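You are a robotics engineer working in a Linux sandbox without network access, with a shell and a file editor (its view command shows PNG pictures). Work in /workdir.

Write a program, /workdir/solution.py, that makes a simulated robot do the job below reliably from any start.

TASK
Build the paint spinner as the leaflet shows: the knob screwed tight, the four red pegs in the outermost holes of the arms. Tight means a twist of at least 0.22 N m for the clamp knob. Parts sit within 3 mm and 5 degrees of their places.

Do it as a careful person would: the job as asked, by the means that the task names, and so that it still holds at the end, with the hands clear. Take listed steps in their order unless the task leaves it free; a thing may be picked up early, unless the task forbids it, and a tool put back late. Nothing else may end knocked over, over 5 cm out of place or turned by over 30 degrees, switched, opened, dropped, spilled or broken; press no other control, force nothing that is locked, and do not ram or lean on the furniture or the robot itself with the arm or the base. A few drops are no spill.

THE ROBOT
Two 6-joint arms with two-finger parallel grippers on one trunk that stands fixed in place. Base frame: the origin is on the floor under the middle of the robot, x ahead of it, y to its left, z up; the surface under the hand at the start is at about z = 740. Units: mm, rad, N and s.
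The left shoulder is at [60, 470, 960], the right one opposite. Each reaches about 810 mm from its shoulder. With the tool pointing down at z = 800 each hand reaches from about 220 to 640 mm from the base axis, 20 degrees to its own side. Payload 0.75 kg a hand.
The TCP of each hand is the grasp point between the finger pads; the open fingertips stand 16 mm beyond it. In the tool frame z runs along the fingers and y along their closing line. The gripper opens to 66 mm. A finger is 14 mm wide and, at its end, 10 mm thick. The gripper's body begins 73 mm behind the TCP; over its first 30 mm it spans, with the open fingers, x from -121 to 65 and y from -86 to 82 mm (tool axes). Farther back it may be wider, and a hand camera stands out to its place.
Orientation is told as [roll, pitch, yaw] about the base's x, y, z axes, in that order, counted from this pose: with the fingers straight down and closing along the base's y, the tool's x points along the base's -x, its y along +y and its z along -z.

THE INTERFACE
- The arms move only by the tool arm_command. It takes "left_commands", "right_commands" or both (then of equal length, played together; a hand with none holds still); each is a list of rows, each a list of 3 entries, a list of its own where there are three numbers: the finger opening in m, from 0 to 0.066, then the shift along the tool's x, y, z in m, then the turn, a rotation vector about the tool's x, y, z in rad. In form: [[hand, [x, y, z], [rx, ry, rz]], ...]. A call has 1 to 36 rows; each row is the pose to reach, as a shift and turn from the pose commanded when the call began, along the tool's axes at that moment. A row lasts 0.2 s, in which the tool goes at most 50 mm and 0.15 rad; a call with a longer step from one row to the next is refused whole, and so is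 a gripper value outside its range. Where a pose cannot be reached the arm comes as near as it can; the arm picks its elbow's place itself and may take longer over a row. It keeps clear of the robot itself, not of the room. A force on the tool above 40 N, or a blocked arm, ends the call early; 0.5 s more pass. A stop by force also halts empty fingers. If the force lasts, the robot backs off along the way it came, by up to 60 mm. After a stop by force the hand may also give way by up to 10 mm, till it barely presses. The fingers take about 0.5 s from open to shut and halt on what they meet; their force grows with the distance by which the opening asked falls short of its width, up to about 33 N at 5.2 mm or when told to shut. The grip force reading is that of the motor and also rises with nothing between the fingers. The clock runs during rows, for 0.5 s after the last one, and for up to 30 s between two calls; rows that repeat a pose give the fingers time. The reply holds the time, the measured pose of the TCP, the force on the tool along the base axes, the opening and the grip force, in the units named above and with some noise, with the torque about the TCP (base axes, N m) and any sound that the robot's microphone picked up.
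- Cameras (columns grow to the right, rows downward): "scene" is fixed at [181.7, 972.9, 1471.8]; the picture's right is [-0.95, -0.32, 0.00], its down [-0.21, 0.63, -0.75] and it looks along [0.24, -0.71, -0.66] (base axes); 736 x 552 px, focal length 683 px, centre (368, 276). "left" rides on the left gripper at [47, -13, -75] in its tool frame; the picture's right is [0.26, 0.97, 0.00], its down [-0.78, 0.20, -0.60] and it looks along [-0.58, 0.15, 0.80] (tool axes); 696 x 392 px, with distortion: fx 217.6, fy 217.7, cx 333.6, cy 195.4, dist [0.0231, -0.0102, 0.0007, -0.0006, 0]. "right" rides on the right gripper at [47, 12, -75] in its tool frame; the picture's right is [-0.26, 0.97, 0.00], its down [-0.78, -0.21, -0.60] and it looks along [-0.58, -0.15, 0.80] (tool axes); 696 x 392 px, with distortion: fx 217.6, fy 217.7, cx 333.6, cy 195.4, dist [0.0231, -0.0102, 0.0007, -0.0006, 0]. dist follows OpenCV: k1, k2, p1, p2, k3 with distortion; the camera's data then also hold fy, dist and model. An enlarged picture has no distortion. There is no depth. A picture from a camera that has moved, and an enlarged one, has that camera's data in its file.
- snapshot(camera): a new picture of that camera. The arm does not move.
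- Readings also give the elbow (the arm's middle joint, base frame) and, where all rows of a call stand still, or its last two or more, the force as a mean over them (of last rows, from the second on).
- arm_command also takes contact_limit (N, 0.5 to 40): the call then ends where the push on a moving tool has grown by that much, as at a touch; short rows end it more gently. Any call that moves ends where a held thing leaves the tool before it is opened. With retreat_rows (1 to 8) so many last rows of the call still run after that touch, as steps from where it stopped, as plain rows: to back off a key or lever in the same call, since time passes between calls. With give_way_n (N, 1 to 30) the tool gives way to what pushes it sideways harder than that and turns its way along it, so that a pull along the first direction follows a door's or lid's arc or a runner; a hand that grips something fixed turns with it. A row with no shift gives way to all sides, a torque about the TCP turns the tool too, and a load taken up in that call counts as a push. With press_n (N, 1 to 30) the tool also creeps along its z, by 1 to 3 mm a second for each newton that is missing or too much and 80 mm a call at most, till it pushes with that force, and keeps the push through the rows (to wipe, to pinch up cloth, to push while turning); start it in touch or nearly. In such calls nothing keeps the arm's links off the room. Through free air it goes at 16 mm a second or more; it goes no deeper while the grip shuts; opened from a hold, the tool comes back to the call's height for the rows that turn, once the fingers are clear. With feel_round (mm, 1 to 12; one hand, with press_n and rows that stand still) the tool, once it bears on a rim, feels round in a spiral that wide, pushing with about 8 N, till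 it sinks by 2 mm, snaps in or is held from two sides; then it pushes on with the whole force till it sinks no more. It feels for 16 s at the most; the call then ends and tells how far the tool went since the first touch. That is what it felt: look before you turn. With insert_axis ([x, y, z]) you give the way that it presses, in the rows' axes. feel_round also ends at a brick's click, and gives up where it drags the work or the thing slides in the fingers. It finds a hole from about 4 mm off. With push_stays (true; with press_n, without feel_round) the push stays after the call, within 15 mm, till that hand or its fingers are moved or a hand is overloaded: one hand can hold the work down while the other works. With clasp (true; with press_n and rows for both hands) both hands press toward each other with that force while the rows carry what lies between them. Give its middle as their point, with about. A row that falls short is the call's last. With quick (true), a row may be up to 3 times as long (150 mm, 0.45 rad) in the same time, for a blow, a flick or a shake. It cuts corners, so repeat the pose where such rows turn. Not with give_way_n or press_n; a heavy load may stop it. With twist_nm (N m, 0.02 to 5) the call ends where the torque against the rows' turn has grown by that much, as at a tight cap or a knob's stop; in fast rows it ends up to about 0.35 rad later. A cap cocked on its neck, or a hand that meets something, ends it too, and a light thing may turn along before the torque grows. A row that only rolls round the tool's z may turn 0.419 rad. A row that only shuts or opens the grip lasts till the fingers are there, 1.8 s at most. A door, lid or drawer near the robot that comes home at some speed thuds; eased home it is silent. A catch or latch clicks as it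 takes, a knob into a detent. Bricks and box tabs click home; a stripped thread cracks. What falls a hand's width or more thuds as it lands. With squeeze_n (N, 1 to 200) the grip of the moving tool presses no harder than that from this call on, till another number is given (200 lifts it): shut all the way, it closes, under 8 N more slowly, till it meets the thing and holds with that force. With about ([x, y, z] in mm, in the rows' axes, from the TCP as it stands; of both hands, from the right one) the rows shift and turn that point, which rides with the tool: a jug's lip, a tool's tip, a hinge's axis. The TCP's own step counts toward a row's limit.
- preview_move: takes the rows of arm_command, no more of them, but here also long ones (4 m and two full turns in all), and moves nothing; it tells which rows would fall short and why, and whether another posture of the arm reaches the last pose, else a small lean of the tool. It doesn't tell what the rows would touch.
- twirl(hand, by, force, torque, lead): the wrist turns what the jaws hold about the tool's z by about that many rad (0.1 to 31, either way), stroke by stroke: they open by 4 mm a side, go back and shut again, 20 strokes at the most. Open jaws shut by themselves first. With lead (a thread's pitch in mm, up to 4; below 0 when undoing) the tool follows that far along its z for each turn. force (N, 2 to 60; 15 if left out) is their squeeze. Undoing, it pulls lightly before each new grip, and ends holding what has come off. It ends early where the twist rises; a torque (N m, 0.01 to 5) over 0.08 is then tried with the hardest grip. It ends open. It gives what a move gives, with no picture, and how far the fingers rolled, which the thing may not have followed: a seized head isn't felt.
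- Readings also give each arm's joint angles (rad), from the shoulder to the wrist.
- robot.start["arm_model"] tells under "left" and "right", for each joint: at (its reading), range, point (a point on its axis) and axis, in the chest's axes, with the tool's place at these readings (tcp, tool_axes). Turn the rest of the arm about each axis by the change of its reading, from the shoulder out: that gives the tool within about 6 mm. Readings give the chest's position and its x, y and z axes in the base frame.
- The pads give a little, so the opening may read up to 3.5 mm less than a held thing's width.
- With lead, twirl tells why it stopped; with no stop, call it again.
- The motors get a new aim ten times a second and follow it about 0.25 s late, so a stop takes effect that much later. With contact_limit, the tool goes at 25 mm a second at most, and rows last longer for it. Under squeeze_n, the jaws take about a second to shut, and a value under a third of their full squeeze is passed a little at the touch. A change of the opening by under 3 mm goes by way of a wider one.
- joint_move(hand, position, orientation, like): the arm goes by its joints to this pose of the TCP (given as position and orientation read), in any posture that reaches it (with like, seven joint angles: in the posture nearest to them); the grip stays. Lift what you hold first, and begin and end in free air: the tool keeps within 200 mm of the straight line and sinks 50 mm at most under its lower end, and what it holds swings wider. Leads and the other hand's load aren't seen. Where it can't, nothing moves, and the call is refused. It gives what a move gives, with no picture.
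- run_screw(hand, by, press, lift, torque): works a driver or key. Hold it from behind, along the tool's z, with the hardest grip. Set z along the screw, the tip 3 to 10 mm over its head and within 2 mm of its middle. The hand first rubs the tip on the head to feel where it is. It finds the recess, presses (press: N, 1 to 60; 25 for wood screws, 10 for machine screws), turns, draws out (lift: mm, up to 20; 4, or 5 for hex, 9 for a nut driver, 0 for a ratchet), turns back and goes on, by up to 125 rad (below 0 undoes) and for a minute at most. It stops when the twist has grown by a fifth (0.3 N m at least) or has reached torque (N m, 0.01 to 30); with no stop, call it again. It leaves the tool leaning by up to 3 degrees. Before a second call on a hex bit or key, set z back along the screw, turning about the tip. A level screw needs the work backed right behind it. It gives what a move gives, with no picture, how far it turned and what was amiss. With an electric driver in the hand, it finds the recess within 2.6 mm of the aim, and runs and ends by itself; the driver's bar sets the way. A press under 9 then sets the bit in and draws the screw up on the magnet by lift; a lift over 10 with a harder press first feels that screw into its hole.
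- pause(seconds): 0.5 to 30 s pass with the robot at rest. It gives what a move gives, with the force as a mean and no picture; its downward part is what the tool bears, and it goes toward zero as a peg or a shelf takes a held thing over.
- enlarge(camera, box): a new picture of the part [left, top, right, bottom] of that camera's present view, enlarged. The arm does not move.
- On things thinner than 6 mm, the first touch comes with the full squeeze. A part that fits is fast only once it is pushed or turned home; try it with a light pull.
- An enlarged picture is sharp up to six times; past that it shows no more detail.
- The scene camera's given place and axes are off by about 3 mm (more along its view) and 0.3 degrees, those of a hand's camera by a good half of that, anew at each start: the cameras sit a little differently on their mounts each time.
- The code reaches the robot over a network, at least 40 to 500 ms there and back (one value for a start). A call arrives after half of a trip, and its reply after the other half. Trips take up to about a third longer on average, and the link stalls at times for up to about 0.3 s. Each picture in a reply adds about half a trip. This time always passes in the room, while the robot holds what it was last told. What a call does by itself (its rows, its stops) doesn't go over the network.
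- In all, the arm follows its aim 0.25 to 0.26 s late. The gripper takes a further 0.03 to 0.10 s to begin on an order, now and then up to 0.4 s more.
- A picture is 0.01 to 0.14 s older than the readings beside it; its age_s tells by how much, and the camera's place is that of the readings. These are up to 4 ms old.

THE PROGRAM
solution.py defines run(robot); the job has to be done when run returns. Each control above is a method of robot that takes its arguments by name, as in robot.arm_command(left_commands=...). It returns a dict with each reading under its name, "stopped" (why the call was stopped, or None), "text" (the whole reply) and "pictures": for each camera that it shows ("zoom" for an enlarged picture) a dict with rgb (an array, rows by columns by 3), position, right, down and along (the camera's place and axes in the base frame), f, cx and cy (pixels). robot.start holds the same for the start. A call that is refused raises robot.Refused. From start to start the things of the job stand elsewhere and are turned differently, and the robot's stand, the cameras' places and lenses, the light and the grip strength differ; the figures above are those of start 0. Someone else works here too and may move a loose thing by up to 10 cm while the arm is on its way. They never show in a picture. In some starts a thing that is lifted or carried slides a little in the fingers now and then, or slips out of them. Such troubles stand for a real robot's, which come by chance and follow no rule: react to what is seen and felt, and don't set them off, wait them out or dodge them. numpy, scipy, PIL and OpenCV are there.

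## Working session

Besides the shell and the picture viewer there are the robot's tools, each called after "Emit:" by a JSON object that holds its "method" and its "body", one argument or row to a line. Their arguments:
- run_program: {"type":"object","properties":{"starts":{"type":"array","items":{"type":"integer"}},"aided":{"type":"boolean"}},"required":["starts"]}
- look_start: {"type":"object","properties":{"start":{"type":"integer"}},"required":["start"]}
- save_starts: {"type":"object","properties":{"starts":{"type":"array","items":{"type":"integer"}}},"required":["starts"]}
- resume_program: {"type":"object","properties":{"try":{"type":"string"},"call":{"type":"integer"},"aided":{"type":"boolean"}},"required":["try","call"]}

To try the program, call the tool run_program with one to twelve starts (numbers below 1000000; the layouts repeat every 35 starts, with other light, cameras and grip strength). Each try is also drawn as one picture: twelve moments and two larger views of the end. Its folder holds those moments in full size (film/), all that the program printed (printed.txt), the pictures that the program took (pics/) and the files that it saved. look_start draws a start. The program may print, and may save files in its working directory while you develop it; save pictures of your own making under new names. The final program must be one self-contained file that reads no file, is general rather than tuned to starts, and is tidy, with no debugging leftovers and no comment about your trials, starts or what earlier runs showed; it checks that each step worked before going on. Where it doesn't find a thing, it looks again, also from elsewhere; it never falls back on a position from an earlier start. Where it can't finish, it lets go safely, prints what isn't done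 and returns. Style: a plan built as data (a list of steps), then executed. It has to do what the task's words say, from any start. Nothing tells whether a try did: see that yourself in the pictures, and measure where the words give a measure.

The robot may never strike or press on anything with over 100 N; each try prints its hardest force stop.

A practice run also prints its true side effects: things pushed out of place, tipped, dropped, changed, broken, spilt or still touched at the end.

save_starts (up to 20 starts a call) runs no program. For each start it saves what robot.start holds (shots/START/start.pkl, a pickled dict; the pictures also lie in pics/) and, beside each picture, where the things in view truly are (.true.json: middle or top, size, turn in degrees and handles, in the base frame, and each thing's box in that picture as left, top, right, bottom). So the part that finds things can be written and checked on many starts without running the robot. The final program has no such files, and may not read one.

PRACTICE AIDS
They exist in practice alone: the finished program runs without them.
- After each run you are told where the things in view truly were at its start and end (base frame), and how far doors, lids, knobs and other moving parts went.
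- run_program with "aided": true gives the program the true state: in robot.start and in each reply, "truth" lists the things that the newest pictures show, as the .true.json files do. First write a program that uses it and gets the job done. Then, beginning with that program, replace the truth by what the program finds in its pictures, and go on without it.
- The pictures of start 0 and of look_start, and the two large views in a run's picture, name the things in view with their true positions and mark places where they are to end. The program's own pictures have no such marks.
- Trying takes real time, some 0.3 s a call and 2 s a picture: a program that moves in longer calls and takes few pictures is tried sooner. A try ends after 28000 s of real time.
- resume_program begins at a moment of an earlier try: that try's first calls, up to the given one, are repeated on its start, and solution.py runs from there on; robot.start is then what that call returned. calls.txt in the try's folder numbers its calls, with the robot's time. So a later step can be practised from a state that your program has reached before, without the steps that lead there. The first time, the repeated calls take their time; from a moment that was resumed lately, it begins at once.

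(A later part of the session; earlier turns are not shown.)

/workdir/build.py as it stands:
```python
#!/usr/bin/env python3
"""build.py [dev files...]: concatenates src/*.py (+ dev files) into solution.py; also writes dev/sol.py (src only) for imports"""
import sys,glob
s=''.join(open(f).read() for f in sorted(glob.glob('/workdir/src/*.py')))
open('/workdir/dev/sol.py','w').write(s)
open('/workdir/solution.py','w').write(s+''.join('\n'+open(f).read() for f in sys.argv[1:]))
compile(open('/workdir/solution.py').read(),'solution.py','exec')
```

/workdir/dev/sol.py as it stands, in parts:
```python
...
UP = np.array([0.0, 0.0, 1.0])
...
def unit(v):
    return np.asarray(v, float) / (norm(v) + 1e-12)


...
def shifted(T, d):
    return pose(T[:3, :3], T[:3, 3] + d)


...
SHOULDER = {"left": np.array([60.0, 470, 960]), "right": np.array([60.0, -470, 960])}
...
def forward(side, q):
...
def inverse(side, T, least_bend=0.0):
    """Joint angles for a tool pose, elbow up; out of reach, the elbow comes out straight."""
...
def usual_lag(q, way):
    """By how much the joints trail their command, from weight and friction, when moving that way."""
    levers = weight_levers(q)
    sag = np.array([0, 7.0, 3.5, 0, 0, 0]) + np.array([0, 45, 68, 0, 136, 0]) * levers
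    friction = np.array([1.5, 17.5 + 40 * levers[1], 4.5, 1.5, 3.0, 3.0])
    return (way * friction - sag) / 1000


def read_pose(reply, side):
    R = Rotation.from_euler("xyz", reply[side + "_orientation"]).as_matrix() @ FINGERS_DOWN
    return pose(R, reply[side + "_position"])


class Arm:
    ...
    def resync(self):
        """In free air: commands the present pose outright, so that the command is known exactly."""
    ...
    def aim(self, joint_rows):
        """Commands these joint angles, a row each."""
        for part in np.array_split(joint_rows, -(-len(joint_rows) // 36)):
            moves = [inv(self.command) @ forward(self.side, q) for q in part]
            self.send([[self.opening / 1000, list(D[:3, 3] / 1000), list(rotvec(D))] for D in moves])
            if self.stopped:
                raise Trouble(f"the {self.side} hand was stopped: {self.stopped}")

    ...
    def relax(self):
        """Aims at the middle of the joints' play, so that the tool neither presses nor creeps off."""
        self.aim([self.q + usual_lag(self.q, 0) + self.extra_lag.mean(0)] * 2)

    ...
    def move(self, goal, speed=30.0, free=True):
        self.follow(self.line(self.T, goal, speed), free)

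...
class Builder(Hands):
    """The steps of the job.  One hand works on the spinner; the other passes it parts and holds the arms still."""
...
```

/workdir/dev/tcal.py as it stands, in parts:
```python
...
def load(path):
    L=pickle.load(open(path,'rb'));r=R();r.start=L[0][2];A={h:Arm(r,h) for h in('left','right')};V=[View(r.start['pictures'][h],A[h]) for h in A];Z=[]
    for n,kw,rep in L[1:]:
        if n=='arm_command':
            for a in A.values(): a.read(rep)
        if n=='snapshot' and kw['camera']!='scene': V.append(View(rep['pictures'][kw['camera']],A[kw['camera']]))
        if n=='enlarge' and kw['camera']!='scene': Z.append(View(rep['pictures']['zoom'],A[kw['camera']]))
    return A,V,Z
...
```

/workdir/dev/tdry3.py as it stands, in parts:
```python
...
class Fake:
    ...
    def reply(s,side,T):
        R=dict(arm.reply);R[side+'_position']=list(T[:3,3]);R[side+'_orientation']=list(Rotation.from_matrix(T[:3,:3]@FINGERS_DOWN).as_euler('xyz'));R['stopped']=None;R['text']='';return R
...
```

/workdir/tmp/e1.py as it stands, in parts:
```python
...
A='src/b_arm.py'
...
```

```bash
cd /workdir
cat > tmp/exp_l.py <<'EOF'


import pickle
def run(robot):
    B=Builder(robot);A=B.arms[0];LOG=[];rng=np.random.default_rng(int(abs(robot.start['left_position'][0])*10))
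    def rec(tag,want=0):
        LOG.append((tag,A.q.copy(),read_pose(A.reply,'left'),A.reply['time_s'],inverse('left',A.command),want))
    which=int(abs(robot.start['left_position'][0])*10)%3
    q=[[-0.76,0.68,1.23,0.28,1.22,1.66],[-0.58,0.44,1.62,0,1.12,0.89],[-0.61,0.12,2.1,0,0.91,-0.74]][which]
    home=shifted(forward('left',np.array(q)),28*UP);print(which)
    RHO=np.array([.15,.023,.15,.15,.15,0])
    def step(dq,n): A.aim([inverse('left',A.command)+dq]*n)
    try:
        for u in (0.55,0.8,1.05):
            A.move(shifted(home,25*UP));A.resync();A.move(home,6);A.relax();rec('go');lead=np.zeros(6)
            F=(usual_lag(A.q,1)-usual_lag(A.q,0))*(1,1,1,1,1,0)
            for _ in range(2): step(0*lead,12);rec('wait',lead)
            for k in range(14):
                x=rng.choice([-1,1],6) if k%2==0 else x
                new=u*x*F;step(new-lead,12);rec('u%.2f'%u,new);lead=new*np.exp(-RHO*3)
    finally: pickle.dump(LOG,open('j.pkl','wb'))
EOF
./build.py tmp/exp_l.py
```

```text
(no output)
```

Emit:
{"method": "run_program", "body": {
  "starts": [0,39,58,45,51],
  "aided": true
}}

```text
start 0: the program ran to its end; ended at 164 s after 60 calls; force stops 0; side effects: none; picture: runs/035_start0/film.png
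truly, at the start (base frame, mm): spinner foot middle [351.0, 153.0, 777.0], turned 6.0 degrees; splash bowl middle [455.0, 456.0, 788.0], turned 16.0 degrees; ball bearing middle [421.0, -148.0, 751.0], turned -161.0 degrees; spinner hub middle [310.0, -215.0, 772.0], turned 97.0 degrees; blue spinner arm middle [468.0, 30.0, 752.0], turned 175.0 degrees; orange spinner arm middle [495.0, -312.0, 752.0], turned -3.0 degrees; carrier peg middle [485.0, 169.0, 766.0], turned 154.0 degrees; carrier peg middle [590.0, -44.0, 766.0], turned -94.0 degrees; carrier peg middle [314.0, -14.0, 766.0], turned 11.0 degrees; carrier peg middle [610.0, 87.0, 766.0], turned -25.0 degrees; clamp knob middle [605.0, -177.0, 755.0], turned 69.0 degrees; spinner board middle [441.0, 133.0, 743.0], turned -91.0 degrees; peg holder middle [541.0, -159.0, 753.0], turned -91.0 degrees; spinner leaflet middle [747.0, 127.0, 873.0], turned -89.0 degrees
truly, at the end (base frame, mm): spinner foot middle [351.0, 153.0, 777.0], turned 6.0 degrees; splash bowl middle [455.0, 456.0, 788.0], turned 16.0 degrees; ball bearing middle [421.0, -148.0, 751.0], turned -161.0 degrees; spinner hub middle [310.0, -215.0, 772.0], turned 97.0 degrees; blue spinner arm middle [468.0, 30.0, 752.0], turned 175.0 degrees; orange spinner arm middle [495.0, -312.0, 752.0], turned -3.0 degrees; carrier peg middle [485.0, 169.0, 766.0], turned 154.0 degrees; carrier peg middle [590.0, -44.0, 766.0], turned -94.0 degrees; carrier peg middle [314.0, -14.0, 766.0], turned 11.0 degrees; carrier peg middle [610.0, 87.0, 766.0], turned -25.0 degrees; clamp knob middle [605.0, -177.0, 755.0], turned 69.0 degrees; spinner board middle [441.0, 133.0, 743.0], turned -91.0 degrees; peg holder middle [541.0, -159.0, 753.0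], turned -91.0 degrees; spinner leaflet middle [747.0, 127.0, 873.0], turned -89.0 degrees
1

start 39: the program ran to its end; ended at 172 s after 60 calls; force stops 0; side effects: none; picture: runs/035_start39/film.png
truly, at the start (base frame, mm): spinner foot middle [413.0, 181.0, 777.0], turned -153.0 degrees; splash bowl middle [426.0, 462.0, 788.0], turned 74.0 degrees; ball bearing middle [305.0, 2.0, 751.0], turned -169.0 degrees; spinner hub middle [312.0, -156.0, 772.0], turned 149.0 degrees; blue spinner arm middle [368.0, -145.0, 752.0], turned -90.0 degrees; orange spinner arm middle [423.0, -145.0, 752.0], turned -90.0 degrees; carrier peg middle [485.0, 68.0, 766.0], turned 117.0 degrees; carrier peg middle [351.0, 57.0, 766.0], turned -164.0 degrees; carrier peg middle [478.0, -21.0, 766.0], turned -7.0 degrees; carrier peg middle [274.0, -279.0, 766.0], turned 58.0 degrees; clamp knob middle [335.0, -299.0, 755.0], turned -23.0 degrees; spinner board middle [398.0, 145.0, 743.0], turned -90.0 degrees; peg holder middle [503.0, -145.0, 753.0], turned -90.0 degrees; spinner leaflet middle [695.0, 145.0, 873.0], turned -90.0 degrees
truly, at the end (base frame, mm): spinner foot middle [413.0, 181.0, 777.0], turned -153.0 degrees; splash bowl middle [426.0, 462.0, 788.0], turned 74.0 degrees; ball bearing middle [305.0, 2.0, 751.0], turned -169.0 degrees; spinner hub middle [312.0, -156.0, 772.0], turned 149.0 degrees; blue spinner arm middle [368.0, -145.0, 752.0], turned -90.0 degrees; orange spinner arm middle [423.0, -145.0, 752.0], turned -90.0 degrees; carrier peg middle [485.0, 68.0, 766.0], turned 117.0 degrees; carrier peg middle [351.0, 57.0, 766.0], turned -164.0 degrees; carrier peg middle [274.0, -279.0, 766.0], turned 58.0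 degrees; clamp knob middle [335.0, -299.0, 755.0], turned -23.0 degrees; spinner board middle [398.0, 145.0, 743.0], turned -90.0 degrees; peg holder middle [503.0, -145.0, 753.0], turned -90.0 degrees; spinner leaflet middle [695.0, 145.0, 873.0], turned -90.0 degrees
2

start 58: the program ran to its end; ended at 192 s after 60 calls; force stops 0; side effects: none; picture: runs/035_start58/film.png
truly, at the start (base frame, mm): spinner foot middle [380.0, 156.0, 777.0], turned 111.0 degrees; splash bowl middle [467.0, 524.0, 788.0], turned 20.0 degrees; ball bearing middle [315.0, -222.0, 751.0], turned 32.0 degrees; spinner hub middle [571.0, 110.0, 772.0], turned -8.0 degrees; blue spinner arm middle [418.0, -95.0, 752.0], turned -90.0 degrees; orange spinner arm middle [473.0, -95.0, 752.0], turned -90.0 degrees; carrier peg middle [627.0, -186.0, 766.0], turned 171.0 degrees; carrier peg middle [616.0, 49.0, 766.0], turned 95.0 degrees; carrier peg middle [501.0, 194.0, 766.0], turned -5.0 degrees; carrier peg middle [322.0, -82.0, 766.0], turned -132.0 degrees; clamp knob middle [316.0, -141.0, 755.0], turned 126.0 degrees; spinner board middle [448.0, 195.0, 743.0], turned -90.0 degrees; peg holder middle [553.0, -95.0, 753.0], turned -90.0 degrees
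truly, at the end (base frame, mm): spinner foot middle [380.0, 156.0, 777.0], turned 111.0 degrees; splash bowl middle [467.0, 524.0, 788.0], turned 20.0 degrees; ball bearing middle [315.0, -222.0, 751.0], turned 32.0 degrees; spinner hub middle [571.0, 110.0, 772.0], turned -8.0 degrees; blue spinner arm middle [418.0, -95.0, 752.0], turned -90.0 degrees; orange spinner arm middle [473.0, -95.0, 752.0], turned -90.0 degrees; carrier peg middle [627.0, -186.0, 766.0], turned 171.0 degrees; carrier peg middle [616.0, 49.0, 766.0], turned 95.0 degrees; carrier peg middle [501.0, 194.0, 766.0], turned -5.0 degrees; carrier peg middle [322.0, -82.0, 766.0], turned -132.0 degrees; clamp knob middle [316.0, -141.0, 755.0], turned 126.0 degrees; spinner board middle [448.0, 195.0, 743.0], turned -90.0 degrees; spinner leaflet middle [745.0, 195.0, 873.0], turned -90.0 degrees; peg holder middle [553.0, -95.0, 753.0], turned -90.0 degrees
0

start 45: the program ran to its end; ended at 163 s after 60 calls; force stops 0; side effects: none; picture: runs/035_start45/film.png
truly, at the start (base frame, mm): spinner foot middle [342.0, 261.0, 777.0], turned -89.0 degrees; splash bowl middle [423.0, 518.0, 788.0], turned 31.0 degrees; ball bearing middle [396.0, 128.0, 751.0], turned 135.0 degrees; spinner hub middle [317.0, 73.0, 772.0], turned 153.0 degrees; blue spinner arm middle [418.0, -95.0, 752.0], turned -90.0 degrees; orange spinner arm middle [468.0, -81.0, 752.0], turned 83.0 degrees; carrier peg middle [513.0, -91.0, 766.0], turned -83.0 degrees; carrier peg middle [392.0, -311.0, 760.0], turned -4.0 degrees; carrier peg middle [562.0, 61.0, 766.0], turned -40.0 degrees; carrier peg middle [361.0, 5.0, 766.0], turned -140.0 degrees; clamp knob middle [338.0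, -224.0, 755.0], turned -4.0 degrees; peg holder middle [553.0, -95.0, 753.0], turned -90.0 degrees; spinner board middle [448.0, 195.0, 743.0], turned -90.0 degrees
truly, at the end (base frame, mm): spinner foot middle [342.0, 261.0, 777.0], turned -89.0 degrees; splash bowl middle [423.0, 518.0, 788.0], turned 31.0 degrees; ball bearing middle [396.0, 128.0, 751.0], turned 135.0 degrees; spinner hub middle [317.0, 73.0, 772.0], turned 153.0 degrees; blue spinner arm middle [418.0, -95.0, 752.0], turned -90.0 degrees; orange spinner arm middle [468.0, -81.0, 752.0], turned 83.0 degrees; carrier peg middle [513.0, -91.0, 766.0], turned -83.0 degrees; carrier peg middle [392.0, -311.0, 760.0], turned -4.0 degrees; carrier peg middle [562.0, 61.0, 766.0], turned -40.0 degrees; carrier peg middle [361.0, 5.0, 766.0], turned -140.0 degrees; clamp knob middle [338.0, -224.0, 755.0], turned -4.0 degrees; spinner board middle [448.0, 195.0, 743.0], turned -90.0 degrees; peg holder middle [553.0, -95.0, 753.0], turned -90.0 degrees; spinner leaflet middle [751.0, 208.0, 873.0], turned -90.0 degrees
2

start 51: the program ran to its end; ended at 176 s after 60 calls; force stops 0; side effects: none; picture: runs/035_start51/film.png
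truly, at the start (base frame, mm): spinner foot middle [514.0, 153.0, 777.0], turned 177.0 degrees; splash bowl middle [403.0, 522.0, 788.0], turned -40.0 degrees; ball bearing middle [312.0, 156.0, 751.0], turned -21.0 degrees; spinner hub middle [327.0, -10.0, 772.0], turned -172.0 degrees; blue spinner arm middle [418.0, -95.0, 752.0], turned -90.0 degrees; orange spinner arm middle [504.0, -324.0, 746.0], turned -8.0 degrees; carrier peg middle [457.0, 300.0, 766.0], turned 81.0 degrees; carrier peg middle [297.0, -250.0, 766.0], turned -70.0 degrees; carrier peg middle [404.0, 59.0, 766.0], turned 35.0 degrees; carrier peg middle [298.0, -308.0, 760.0], turned -34.0 degrees; clamp knob middle [610.0, -152.0, 755.0], turned -15.0 degrees; spinner board middle [448.0, 195.0, 743.0], turned -90.0 degrees; peg holder middle [553.0, -95.0, 753.0], turned -90.0 degrees; spinner leaflet middle [744.0, 181.0, 873.0], turned -90.0 degrees
truly, at the end (base frame, mm): spinner foot middle [514.0, 153.0, 777.0], turned 177.0 degrees; splash bowl middle [403.0, 522.0, 788.0], turned -40.0 degrees; ball bearing middle [312.0, 156.0, 751.0], turned -21.0 degrees; spinner hub middle [327.0, -10.0, 772.0], turned -172.0 degrees; blue spinner arm middle [418.0, -95.0, 752.0], turned -90.0 degrees; orange spinner arm middle [504.0, -324.0, 746.0], turned -8.0 degrees; carrier peg middle [457.0, 300.0, 766.0], turned 81.0 degrees; carrier peg middle [297.0, -250.0, 766.0], turned -70.0 degrees; carrier peg middle [404.0, 59.0, 766.0], turned 35.0 degrees; carrier peg middle [298.0, -308.0, 760.0], turned -34.0 degrees; clamp knob middle [610.0, -152.0, 755.0], turned -15.0 degrees; spinner board middle [448.0, 195.0, 743.0], turned -90.0 degrees; peg holder middle [553.0, -95.0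, 753.0], turned -90.0 degrees; spinner leaflet middle [744.0, 181.0, 873.0], turned -90.0 degrees
2
```

```bash
cd /workdir/dev; cat > jl.py <<'EOF'
from an import *
np.set_printoptions(precision=2,suppress=True,linewidth=220)
import collections
from scipy.optimize import least_squares
S=collections.defaultdict(list)
for d in sorted(glob.glob('/workdir/runs/'+sys.argv[1])):
  L=pickle.load(open(d+'/j.pkl','rb'))
  for a,b in zip(L,L[1:]):
    if b[0]=='go': continue
    pa,pb=a[2][:3,3],b[2][:3,3]
    u=unit((pb-SHOULDER['left'])*(1,1,0));M=np.array([u,np.cross(UP,u),UP])
    J=M@np.array([forward('left',a[1]+e)[:3,3]-forward('left',a[1])[:3,3] for e in 1e-4*np.eye(6)]).T/1e-4
    S[b[0]].append((M@(pb-pa),J*b[5],d[-2:],b[5],(b[1]-a[1])*1000))
for k in sorted(S):
    Y=np.array([x[0] for x in S[k]]);X=np.array([x[1][:,:5] for x in S[k]])
    if k=='wait': print(k,Y.mean(0),Y.std(0));print(Y.T);continue
    f=lambda g:(X@g-Y).ravel();r=least_squares(f,np.full(5,.3),loss='cauchy',f_scale=.2);E=-f(r.x).reshape(-1,3)
    print(k,'gain',r.x,'resid mean',E.mean(0),'sd',E.std(0),'mad',1.48*np.median(abs(E),0),'n>0.6',(abs(E)>0.6).sum(0),len(E),'max',abs(E).max(0))
    for s in sorted({x[2] for x in S[k]}):
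        m=np.array([x[2]==s for x in S[k]]);print('   ',s,'in',E[m,0].round(1),'\n       cr',E[m,1].round(1),'\n        z',E[m,2].round(1))
EOF
python jl.py '035*'
```

```text
u0.55 gain [0.16 0.08 0.26 0.2  0.34] resid mean [-0.02  0.01 -0.14] sd [0.28 0.2  0.36] mad [0.28 0.16 0.25] n>0.6 [3 1 7] 70 max [0.82 0.76 1.73]
    39 in [-0.5  0.4  0.6 -0.1  0.1 -0.  -0.5  0.1 -0.6  0.3 -0.3 -0.   0.2 -0.1] 
       cr [ 0.  -0.2  0.1 -0.   0.  -0.   0.1 -0.2  0.  -0.  -0.1  0.   0.   0.1] 
        z [ 0.1  0.2 -0.  -0.1 -0.2 -0.1 -0.8  0.2  0.  -0.4  0.   0.   0.2 -0.2]
    45 in [-0.  -0.2  0.3  0.   0.5 -0.2 -0.5  0.2  0.4 -0.2 -0.2  0.1  0.1 -0.1] 
       cr [ 0.  -0.   0.2  0.  -0.2 -0.5 -0.   0.1  0.4 -0.  -0.5  0.3  0.   0. ] 
        z [-0.3 -0.2 -0.  -0.  -0.3 -0.2  0.   0.  -0.3 -0.2 -0.1 -0.2 -0.3 -0.1]
    51 in [-0.2 -0.2 -0.3 -0.1  0.1  0.3  0.1 -0.1 -0.  -0.2 -0.3  0.1  0.3 -0.3] 
       cr [-0.2  0.1 -0.3  0.1  0.  -0.1 -0.1 -0.1  0.2 -0.1  0.2  0.   0.4 -0. ] 
        z [-0.8 -0.1 -0.2 -0.1  0.   0.1 -0.7 -0.  -0.2 -0.  -0.2  0.  -0.2 -0.2]
    58 in [-0.3  0.  -0.1  0.4  0.1 -0.1  0.  -0.3 -0.1 -0.4 -0.6  0.2  0.8 -0.3] 
       cr [-0.3  0.1 -0.2  0.1  0.2  0.1  0.1  0.1 -0.1 -0.2  0.8  0.2  0.3 -0.3] 
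        z [-0.4 -0.3  0.6  0.3  0.  -0.2 -0.5 -0.3 -1.7 -0.6  1.1  0.1 -0.5 -0.3]
    t0 in [-0.2 -0.5 -0.1  0.2  0.3  0.   0.1  0.3  0.   0.   0.3  0.2 -0.  -0.2] 
       cr [ 0.1 -0.1  0.2  0.3  0.  -0.  -0.1 -0.2 -0.3  0.2 -0.1  0.2 -0.  -0.3] 
        z [-0.4 -0.6 -0.1 -0.1 -0.2 -0.3 -0.1  0.5  0.1 -0.9  0.2 -0.2 -0.1 -0. ]
u0.80 gain [0.22 0.07 0.24 0.15 0.35] resid mean [-0.07 -0.   -0.18] sd [0.46 0.25 0.78] mad [0.34 0.19 0.27] n>0.6 [ 7  3 10] 70 max [2.08 0.95 3.66]
    39 in [-0.9  0.3  0.1  0.4  0.   0.1  0.2 -0.4  0.1 -0.2 -0.3 -0.1  0.3 -0.1] 
       cr [ 0.4  0.  -0.7  0.   1.  -0.2 -0.2 -0.1 -0.  -0.1  0.1 -0.6  0.4 -0.2] 
        z [-0.1 -0.1 -1.4 -0.3 -0.1  0.  -0.1 -0.3  0.1  0.2 -0.  -0.1  0.5  0.1]
    45 in [-0.6  0.3  0.2  0.2 -0.3 -0.2 -0.   0.5 -0.  -0.3 -0.5  0.1 -0.2 -0.4] 
       cr [-0.4 -0.1 -0.1  0.2 -0.1  0.2 -0.1 -0.1 -0.   0.4 -0.  -0.1 -0.1  0. ] 
        z [-1.9  0.2  0.1 -0.1 -0.1  0.2  0.1  0.1 -0.2  0.   0.  -0.1 -0.1 -0.1]
    51 in [-0.3  0.5 -0.5  0.1 -0.2 -0.2  0.1  0.2 -0.5  0.1 -0.3  0.2  0.2 -0. ] 
       cr [-0.2  0.2 -0.5  0.1  0.1 -0.   0.6 -0.2 -0.  -0.2  0.1 -0.   0.1  0.4] 
        z [-0.1 -0.1  0.1 -0.1 -0.4 -0.5  0.   0.4 -0.4 -0.  -0.3  0.   0.5  0.1]
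    58 in [-0.2  0.3 -0.   0.1  0.5 -0.1 -2.1  0.1 -1.3  0.6  0.2  0.6  0.5 -0.1] 
       cr [-0.2  0.3  0.3  0.  -0.1 -0.2  0.2 -0.1 -0.2  0.  -0.1  0.1 -0.4  0.4] 
        z [-0.5  0.2 -3.7  0.5 -0.2  0.5 -3.3  0.4  1.   0.5  0.2  0.2  0.  -0.7]
    t0 in [-0.1  0.4 -0.7 -0.6  0.2  0.   0.3  0.3  0.3  0.4 -0.4 -0.1 -0.  -1.3] 
       cr [ 0.1 -0.1  0.1  0.2 -0.1 -0.  -0.  -0.  -0.  -0.1  0.1 -0.  -0.1  0. ] 
        z [-0.3 -0.2 -2.2 -1.4  0.3  0.1  0.7  0.1  0.   0.3 -0.2  0.2 -0.2 -1.2]
u1.05 gain [0.18 0.08 0.34 0.28 0.25] resid mean [-0.07 -0.   -0.25] sd [0.52 0.3  1.15] mad [0.42 0.18 0.35] n>0.6 [15  5 23] 70 max [1.72 0.86 4.92]
    39 in [-0.2 -0.4 -0.2 -0.1 -0.6  0.  -0.6  0.4  0.  -0.2  0.4  0.4 -0.  -0.3] 
       cr [-0.8  0.4  0.3  0.1  0.3 -0.3  0.1 -0.3  0.1 -0.1 -0.1  0.1 -0.1 -0.2] 
        z [-1.8 -0.2 -1.  -0.   0.1  0.2 -0.2  0.2  0.1  0.1  0.4  0.1  0.2 -0.2]
    45 in [-0.7 -0.3 -0.3  0.2 -0.6  0.4 -0.  -0.2  0.7 -0.2 -0.5  0.9 -1.   1. ] 
       cr [-0.6  0.4  0.1 -0.   0.2 -0.1 -0.1 -0.  -0.   0.1  0.2 -0.2 -0.1  0.2] 
        z [-0.4 -0.1 -0.3 -0.2  0.   0.1 -2.1 -0.8  0.6  0.  -0.2  0.2  0.2  0.7]
    51 in [-0.3 -0.  -0.6  0.8 -0.5  0.2 -0.4 -0.1  0.2  1.4 -1.2  0.   0.2  0.2] 
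       cr [ 0.5 -0.1 -0.3  0.1  0.1  0.2 -0.8  0.1  0.2 -0.1  0.1 -0.   0.2 -0.5] 
        z [-0.8 -0.  -1.8 -0.1 -0.  -0.   0.1 -0.   0.4  0.1 -1.2  0.1 -0.3 -0.1]
    58 in [ 0.  -0.1 -0.1 -0.5  0.1  0.1  0.1  0.1  1.3 -0.2 -0.8 -0.2  0.1 -1.7] 
       cr [ 0.4  0.4 -0.9  0.  -0.1  0.1  0.1 -0.   0.1  0.1 -0.   0.1  0.1 -0.1] 
        z [ 0.3 -0.  -4.9 -1.8 -0.5  0.2  0.1  0.1  2.8 -0.1 -0.9  0.   0.4 -2.1]
    t0 in [-0.4 -0.4 -0.7  0.  -0.   0.1 -0.7  0.4 -0.1  0.2 -0.4  0.4  0.1  0.4] 
       cr [ 0.4 -0.2 -0.1 -0.1 -0.7  0.2  0.4 -0.1  0.7 -0.1 -0.2 -0.   0.  -0. ] 
        z [-0.8 -0.5 -4.1 -0.7  2.4  0.1 -2.   0.3  0.3  1.3 -2.6  0.6  1.3  1.2]
wait [-0.13 -0.03 -0.2 ] [0.27 0.11 0.23]
[[ 0.05  0.05 -0.47 -0.22  0.   -0.08 -0.39 -0.36 -0.8  -0.28 -0.11 -0.16  0.34  0.22  0.58 -0.11 -0.33 -0.36  0.    0.08 -0.34 -0.14  0.   -0.08 -0.24 -0.22 -0.52 -0.16  0.14  0.06]
 [-0.08 -0.08  0.17 -0.03  0.   -0.05  0.21 -0.01 -0.07  0.05 -0.2  -0.11 -0.13  0.03  0.04  0.16 -0.23 -0.01  0.    0.06  0.13  0.02  0.   -0.06 -0.18 -0.04 -0.15 -0.12 -0.02 -0.08]
 [ 0.1   0.   -0.4  -0.2  -0.1  -0.1  -0.4  -0.4  -0.4  -0.3  -0.2   0.1   0.1   0.1  -0.4  -0.1  -0.3  -0.3   0.    0.   -0.6  -0.1   0.    0.   -0.4  -0.3  -0.9  -0.4  -0.1  -0.1 ]]
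```

```bash
cd /workdir/dev && python -c "
from an import *
np.set_printoptions(precision=2,suppress=True,linewidth=200)
R=pickle.load(open('/workdir/tmp/entry.pkl','rb'))
D=np.array([(x['z'],x['dip'],x['tilt'],x['sup'],x['rad'],x['h'],k) for n,e,V,s in R for k,x in enumerate(s)])
for a,b in((12.5,20),(10.6,12.5),(8,10.6),(5,8),(2.5,5),(-3,2.5)):
    m=(D[:,0]>a)&(D[:,0]<=b)&(D[:,2]==0)&(D[:,6]>0);print(a,b,m.sum(),'dip mean %.2f sd %.2f'%(D[m,1].mean(),D[m,1].std()),np.percentile(D[m,1],[2,10,50,90,98]),'sup',np.percentile(D[m,3],[2,50]),'z-h %.2f sd %.2f'%((D[m,0]-D[m,5]).mean(),(D[m,0]-D[m,5]).std()))
for n,e,V,s in R[:24]:
    print(n[4:],e,' | '.join('%.1f r%.1f t%.1f d%.1f%s'%(x['z'],x['rad'],x['tan'],x['dip'],'T'*int(x['tilt']>0)) for x in s))
"; sed -n 60,104p ../src/c_view.py
```

```text
12.5 20 2 dip mean 0.03 sd 0.23 [-0.19 -0.15  0.03  0.22  0.25] sup [0.99 0.99] z-h 0.20 sd 0.65
10.6 12.5 57 dip mean 0.01 sd 0.28 [-0.42 -0.31 -0.03  0.45  0.6 ] sup [0.99 1.  ] z-h 0.65 sd 0.69
8 10.6 65 dip mean 0.05 sd 0.37 [-0.58 -0.38  0.03  0.52  0.78] sup [0.98 1.  ] z-h 0.64 sd 0.68
5 8 50 dip mean -0.03 sd 0.37 [-0.58 -0.51 -0.03  0.41  0.57] sup [0.98 1.  ] z-h 0.53 sd 0.71
2.5 5 40 dip mean 0.05 sd 0.43 [-0.63 -0.31  0.02  0.51  0.97] sup [0.99 1.  ] z-h 0.71 sd 0.85
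-3 2.5 36 dip mean -0.05 sd 0.40 [-0.6  -0.54 -0.11  0.46  0.85] sup [0.98 1.  ] z-h 0.46 sd 0.69
start39 617 12.9 r-0.9 t-1.2 d-0.1 | 10.9 r0.0 t-0.7 d-0.3 | 7.0 r-0.1 t0.1 d-0.4 | 4.9 r-0.2 t-0.0 d-0.2 | 2.4 r-0.2 t-0.0 d-0.1
start39 663 13.4 r1.9 t-1.1 d-0.2 | 10.7 r0.4 t0.1 d-0.2 | 10.1 r-1.0 t0.2 d0.1 | 10.3 r0.0 t0.3 d-0.4 | 9.5 r-0.3 t0.2 d0.6T | 10.5 r0.9 t0.2 d-0.2 | 11.6 r1.5 t0.4 d-0.2 | 11.5 r1.5 t0.2 d-0.1 | 10.8 r1.2 t-0.4 d0.0 | 11.0 r0.7 t-0.5 d-0.0 | 8.0 r-0.3 t0.1 d-0.1 | 5.6 r0.4 t0.4 d-0.1 | 2.6 r0.4 t0.0 d-0.3
start39 763 13.6 r0.6 t-0.5 d-0.4 | 11.3 r0.7 t-0.5 d0.0 | 8.0 r0.1 t-0.1 d-0.4 | 6.7 r-0.1 t-0.3 d-0.1 | 3.5 r-0.3 t-0.3 d-0.3 | 2.0 r-0.2 t-0.0 d-0.1
start39 848 14.5 r1.2 t0.3 d0.2 | 12.2 r-0.2 t-0.3 d-0.2 | 7.8 r0.2 t-0.1 d-0.2 | 4.9 r-0.1 t0.1 d-0.2 | 2.2 r-0.1 t-0.2 d0.1
start45 545 14.6 r-0.5 t-0.7 d0.4 | 11.5 r0.5 t-0.4 d0.2 | 8.7 r0.4 t0.3 d0.5 | 7.3 r0.4 t0.4 d0.4 | 5.4 r0.4 t0.3 d0.3 | 2.6 r0.4 t0.4 d0.3
start45 594 12.9 r0.5 t-0.7 d0.3 | 10.7 r-0.5 t0.1 d0.2 | 11.2 r0.4 t-0.2 d0.3 | 9.5 r0.6 t-0.1 d0.7 | 9.1 r0.4 t0.3 d0.8 | 7.0 r0.4 t0.4 d0.4 | 4.4 r0.3 t0.5 d0.5 | 1.9 r-0.0 t0.6 d0.1
start45 687 12.5 r-0.9 t-0.8 d-0.3 | 11.6 r-0.1 t0.2 d0.1 | 10.5 r0.9 t0.0 d1.6T
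start45 707 13.3 r-0.6 t-0.8 d0.1 | 11.6 r0.1 t0.3 d-0.1 | 8.2 r-0.3 t-0.6 d-0.0 | 5.9 r-0.4 t-0.6 d-0.0 | 3.7 r-0.3 t-0.6 d0.1 | 1.3 r-0.4 t-0.6 d0.2
start45 796 13.1 r0.1 t-0.6 d-0.7 | 11.4 r0.6 t0.2 d0.0 | 8.3 r0.3 t0.1 d0.2 | 6.0 r-0.1 t-0.0 d0.3 | 3.4 r-0.1 t-0.0 d-0.0 | 1.2 r0.0 t0.3 d-0.2
start51 593 17.0 r0.6 t1.2 d0.0 | 8.6 r-0.2 t0.3 d0.5 | 4.0 r-0.5 t0.1 d0.5 | 0.2 r-0.5 t0.1 d0.6
start51 645 15.4 r-0.3 t-0.4 d-0.1 | 11.3 r1.3 t-0.8 d-0.3 | 9.8 r1.3 t-0.1 d-1.1 | 11.3 r1.1 t0.6 d-0.4 | 11.3 r0.8 t0.5 d-0.5 | 8.4 r0.3 t-0.4 d-0.6 | 6.0 r-0.2 t-0.6 d-1.1 | 4.1 r-0.5 t-0.5 d-1.1 | 2.2 r-0.2 t-0.5 d-0.5
start51 744 14.0 r0.3 t-1.1 d-0.8 | 11.2 r-0.1 t-0.6 d0.6 | 9.3 r0.2 t-0.2 d0.5 | 7.7 r-0.3 t-0.8 d1.0 | 5.4 r-0.3 t-0.8 d0.5 | 2.9 r-0.2 t-0.9 d0.8 | 1.3 r-0.2 t-0.9 d1.0
start51 839 14.5 r-1.0 t1.4 d-0.1 | 9.4 r-0.3 t-0.0 d-0.5 | 7.9 r-0.2 t0.3 d-0.5 | 6.0 r-0.1 t0.2 d-0.1 | 4.2 r-0.1 t0.6 d-0.1 | 2.7 r-0.0 t0.3 d0.3
start55 647 14.9 r1.2 t-0.3 d-0.5 | 11.1 r0.1 t0.4 d0.2 | 9.1 r0.5 t0.3 d0.1 | 8.9 r0.6 t0.2 d0.5 | 8.6 r0.5 t0.4 d1.3T
start55 670 13.7 r1.5 t-1.0 d-0.3 | 12.0 r-1.1 t0.5 d0.0 | 10.3 r-0.2 t0.0 d-0.1 | 7.9 r0.2 t0.5 d-0.3 | 6.3 r-0.3 t0.4 d-0.2 | 3.9 r-0.4 t0.6 d-0.2 | 1.5 r-0.4 t0.6 d-0.4
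start55 734 12.7 r0.0 t1.7 d0.4 | 11.8 r0.1 t0.4 d0.0 | 10.8 r1.4 t-0.3 d0.5 | 8.6 r-0.3 t0.3 d-0.3 | 6.9 r-0.4 t0.3 d-0.5 | 3.5 r-0.4 t0.3 d-0.5 | 0.8 r-0.4 t0.2 d-0.6
start55 825 13.4 r0.9 t-0.7 d-0.0 | 11.6 r0.5 t0.3 d0.3 | 9.5 r0.4 t0.3 d0.6 | 8.6 r0.3 t0.3 d0.0 | 7.1 r0.3 t0.3 d0.0 | 4.3 r0.2 t0.3 d-0.1 | 1.2 r0.3 t0.2 d0.1
start55 920 16.2 r-0.0 t-0.6 d0.3 | 11.5 r0.5 t-1.4 d-0.1 | 10.4 r0.5 t-0.1 d-0.4 | 8.1 r0.5 t-0.1 d-0.1 | 6.0 r0.5 t-0.0 d0.1 | 3.5 r0.5 t-0.1 d0.0 | 1.2 r0.5 t-0.1 d-0.1
start57 647 12.5 r-0.3 t-0.7 d-0.3 | 12.4 r0.1 t-0.3 d-0.1 | 8.8 r0.4 t-0.2 d0.2 | 6.1 r-0.2 t-0.2 d-0.2 | 3.4 r-0.1 t-0.1 d-0.3 | 1.2 r-0.2 t-0.1 d-0.0
start57 698 13.1 r1.7 t-0.3 d-0.3 | 10.5 r0.0 t-0.1 d-0.5 | 10.5 r-1.2 t0.1 d0.9T | 8.9 r0.1 t-0.0 d-0.3 | 9.3 r0.2 t0.2 d0.9 | 8.3 r0.1 t0.1 d0.5 | 6.1 r-0.2 t0.0 d0.6 | 4.0 r0.1 t0.2 d1.5 | 4.6 r0.1 t0.2 d0.8 | 2.0 r0.1 t0.2 d0.8
start57 762 13.0 r0.1 t-1.2 d0.4 | 9.6 r-0.4 t-0.0 d0.1 | 9.8 r-0.2 t-0.1 d0.2 | 9.7 r0.2 t1.1 d-0.1 | 7.9 r-0.2 t0.0 d0.1 | 6.3 r0.2 t0.6 d0.1 | 3.2 r0.1 t0.2 d0.2 | 1.0 r0.1 t0.1 d-0.1
start57 854 14.1 r0.0 t0.6 d0.2 | 12.1 r0.2 t-0.6 d0.4 | 8.6 r0.4 t0.5 d0.4 | 6.4 r0.4 t0.5 d0.4 | 4.2 r0.4 t0.5 d0.3 | 1.4 r0.4 t0.5 d0.3
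start58 643 12.0 r0.5 t0.6 d-0.1 | 9.6 r0.5 t0.1 d0.6T | 7.7 r0.2 t0.0 d-0.6 | 4.4 r0.3 t0.1 d-0.3 | 2.2 r0.2 t0.1 d-0.6
start58 691 13.3 r-0.0 t-0.2 d0.3 | 12.4 r-0.3 t1.5 d-0.1 | 10.2 r0.9 t-0.7 d0.8 | 10.2 r1.1 t-0.3 d0.4 | 12.0 r1.4 t-0.2 d0.7 | 12.6 r1.2 t0.9 d0.3 | 10.3 r0.8 t-0.7 d0.1 | 7.2 r0.3 t0.6 d0.3 | 4.5 r-0.0 t0.2 d0.4 | 2.5 r-0.2 t0.2 d0.4
        self.room = cv2.distanceTransform(free, cv2.DIST_L2, 3)

    def unmasked(self):
        """The same view with nothing in the way of what lies in the picture."""
        view = copy.copy(self)
        view.room, view.screens = np.full_like(self.room, 99), []
        return view

    def project(self, points):
        T = self.T.astype(points.dtype)
        x, y, z = np.tensordot(T[:3, :3], points - T[:3, 3], (0, -1))
        x, y = x / np.maximum(z, 1e-2), y / np.maximum(z, 1e-2)
        if self.dist.any():
            k1, k2, p1, p2 = self.dist[:4]
            x, y = np.clip(x, -4, 4), np.clip(y, -4, 4)
            r2 = np.minimum(x * x + y * y, 4)
            radial = 1 + r2 * (k1 + k2 * r2) + 2 * (p2 * x + p1 * y)
            x, y = x * radial + p2 * r2, y * radial + p1 * r2
        return np.clip(np.stack([x * self.focal[0] + self.centre[0], y * self.focal[1] + self.centre[1]], -1), -3e4, 3e4)

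    def shows(self, points, margin=2.0):
        """Whether each point lies in the picture, at least margin pixels from its border and the fingers."""
        x, y = np.moveaxis(self.project(points).round().astype(np.int32), -1, 0)
        room = self.room[np.clip(y, 0, self.size[1] - 1), np.clip(x, 0, self.size[0] - 1)]
        return (room > margin) & (points @ self.T[:3, 2] > 15 + self.eye @ self.T[:3, 2])

    def sees(self, points, margin, others=()):
        """Whether each point is clear of the shapes that stand before the camera, grown by a margin in mm."""
        seen = np.ones(points.shape[:-1], bool)
        for shape, T in [*others, *self.screens]:
            seen &= ~shape.hides(apply(inv(T), points.reshape(-1, 3)), apply(inv(T), self.eye), margin).reshape(seen.shape)
        return seen

    def redness(self, T):
        """The share of red in the picture along the axis of a peg, if one stood at T."""
        axis = apply(T, np.outer(np.linspace(16, 36, 12), UP))
        r, g, b = np.log(sample(self.rgb, self.project(axis)[None])[0] + 8.0).T
        return np.mean((r - g > np.maximum(0.55, 2.5 * abs(g - b))) & self.sees(axis, 2))

    def distance(self, points):
        return np.sqrt((points - self.eye.astype(points.dtype)) ** 2 @ np.ones(3, points.dtype))

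    def scale(self, point):
        """Pixels to the mm at this point."""
        return self.focal[0] / max((point - self.eye) @ self.T[:3, 2], 30)
```

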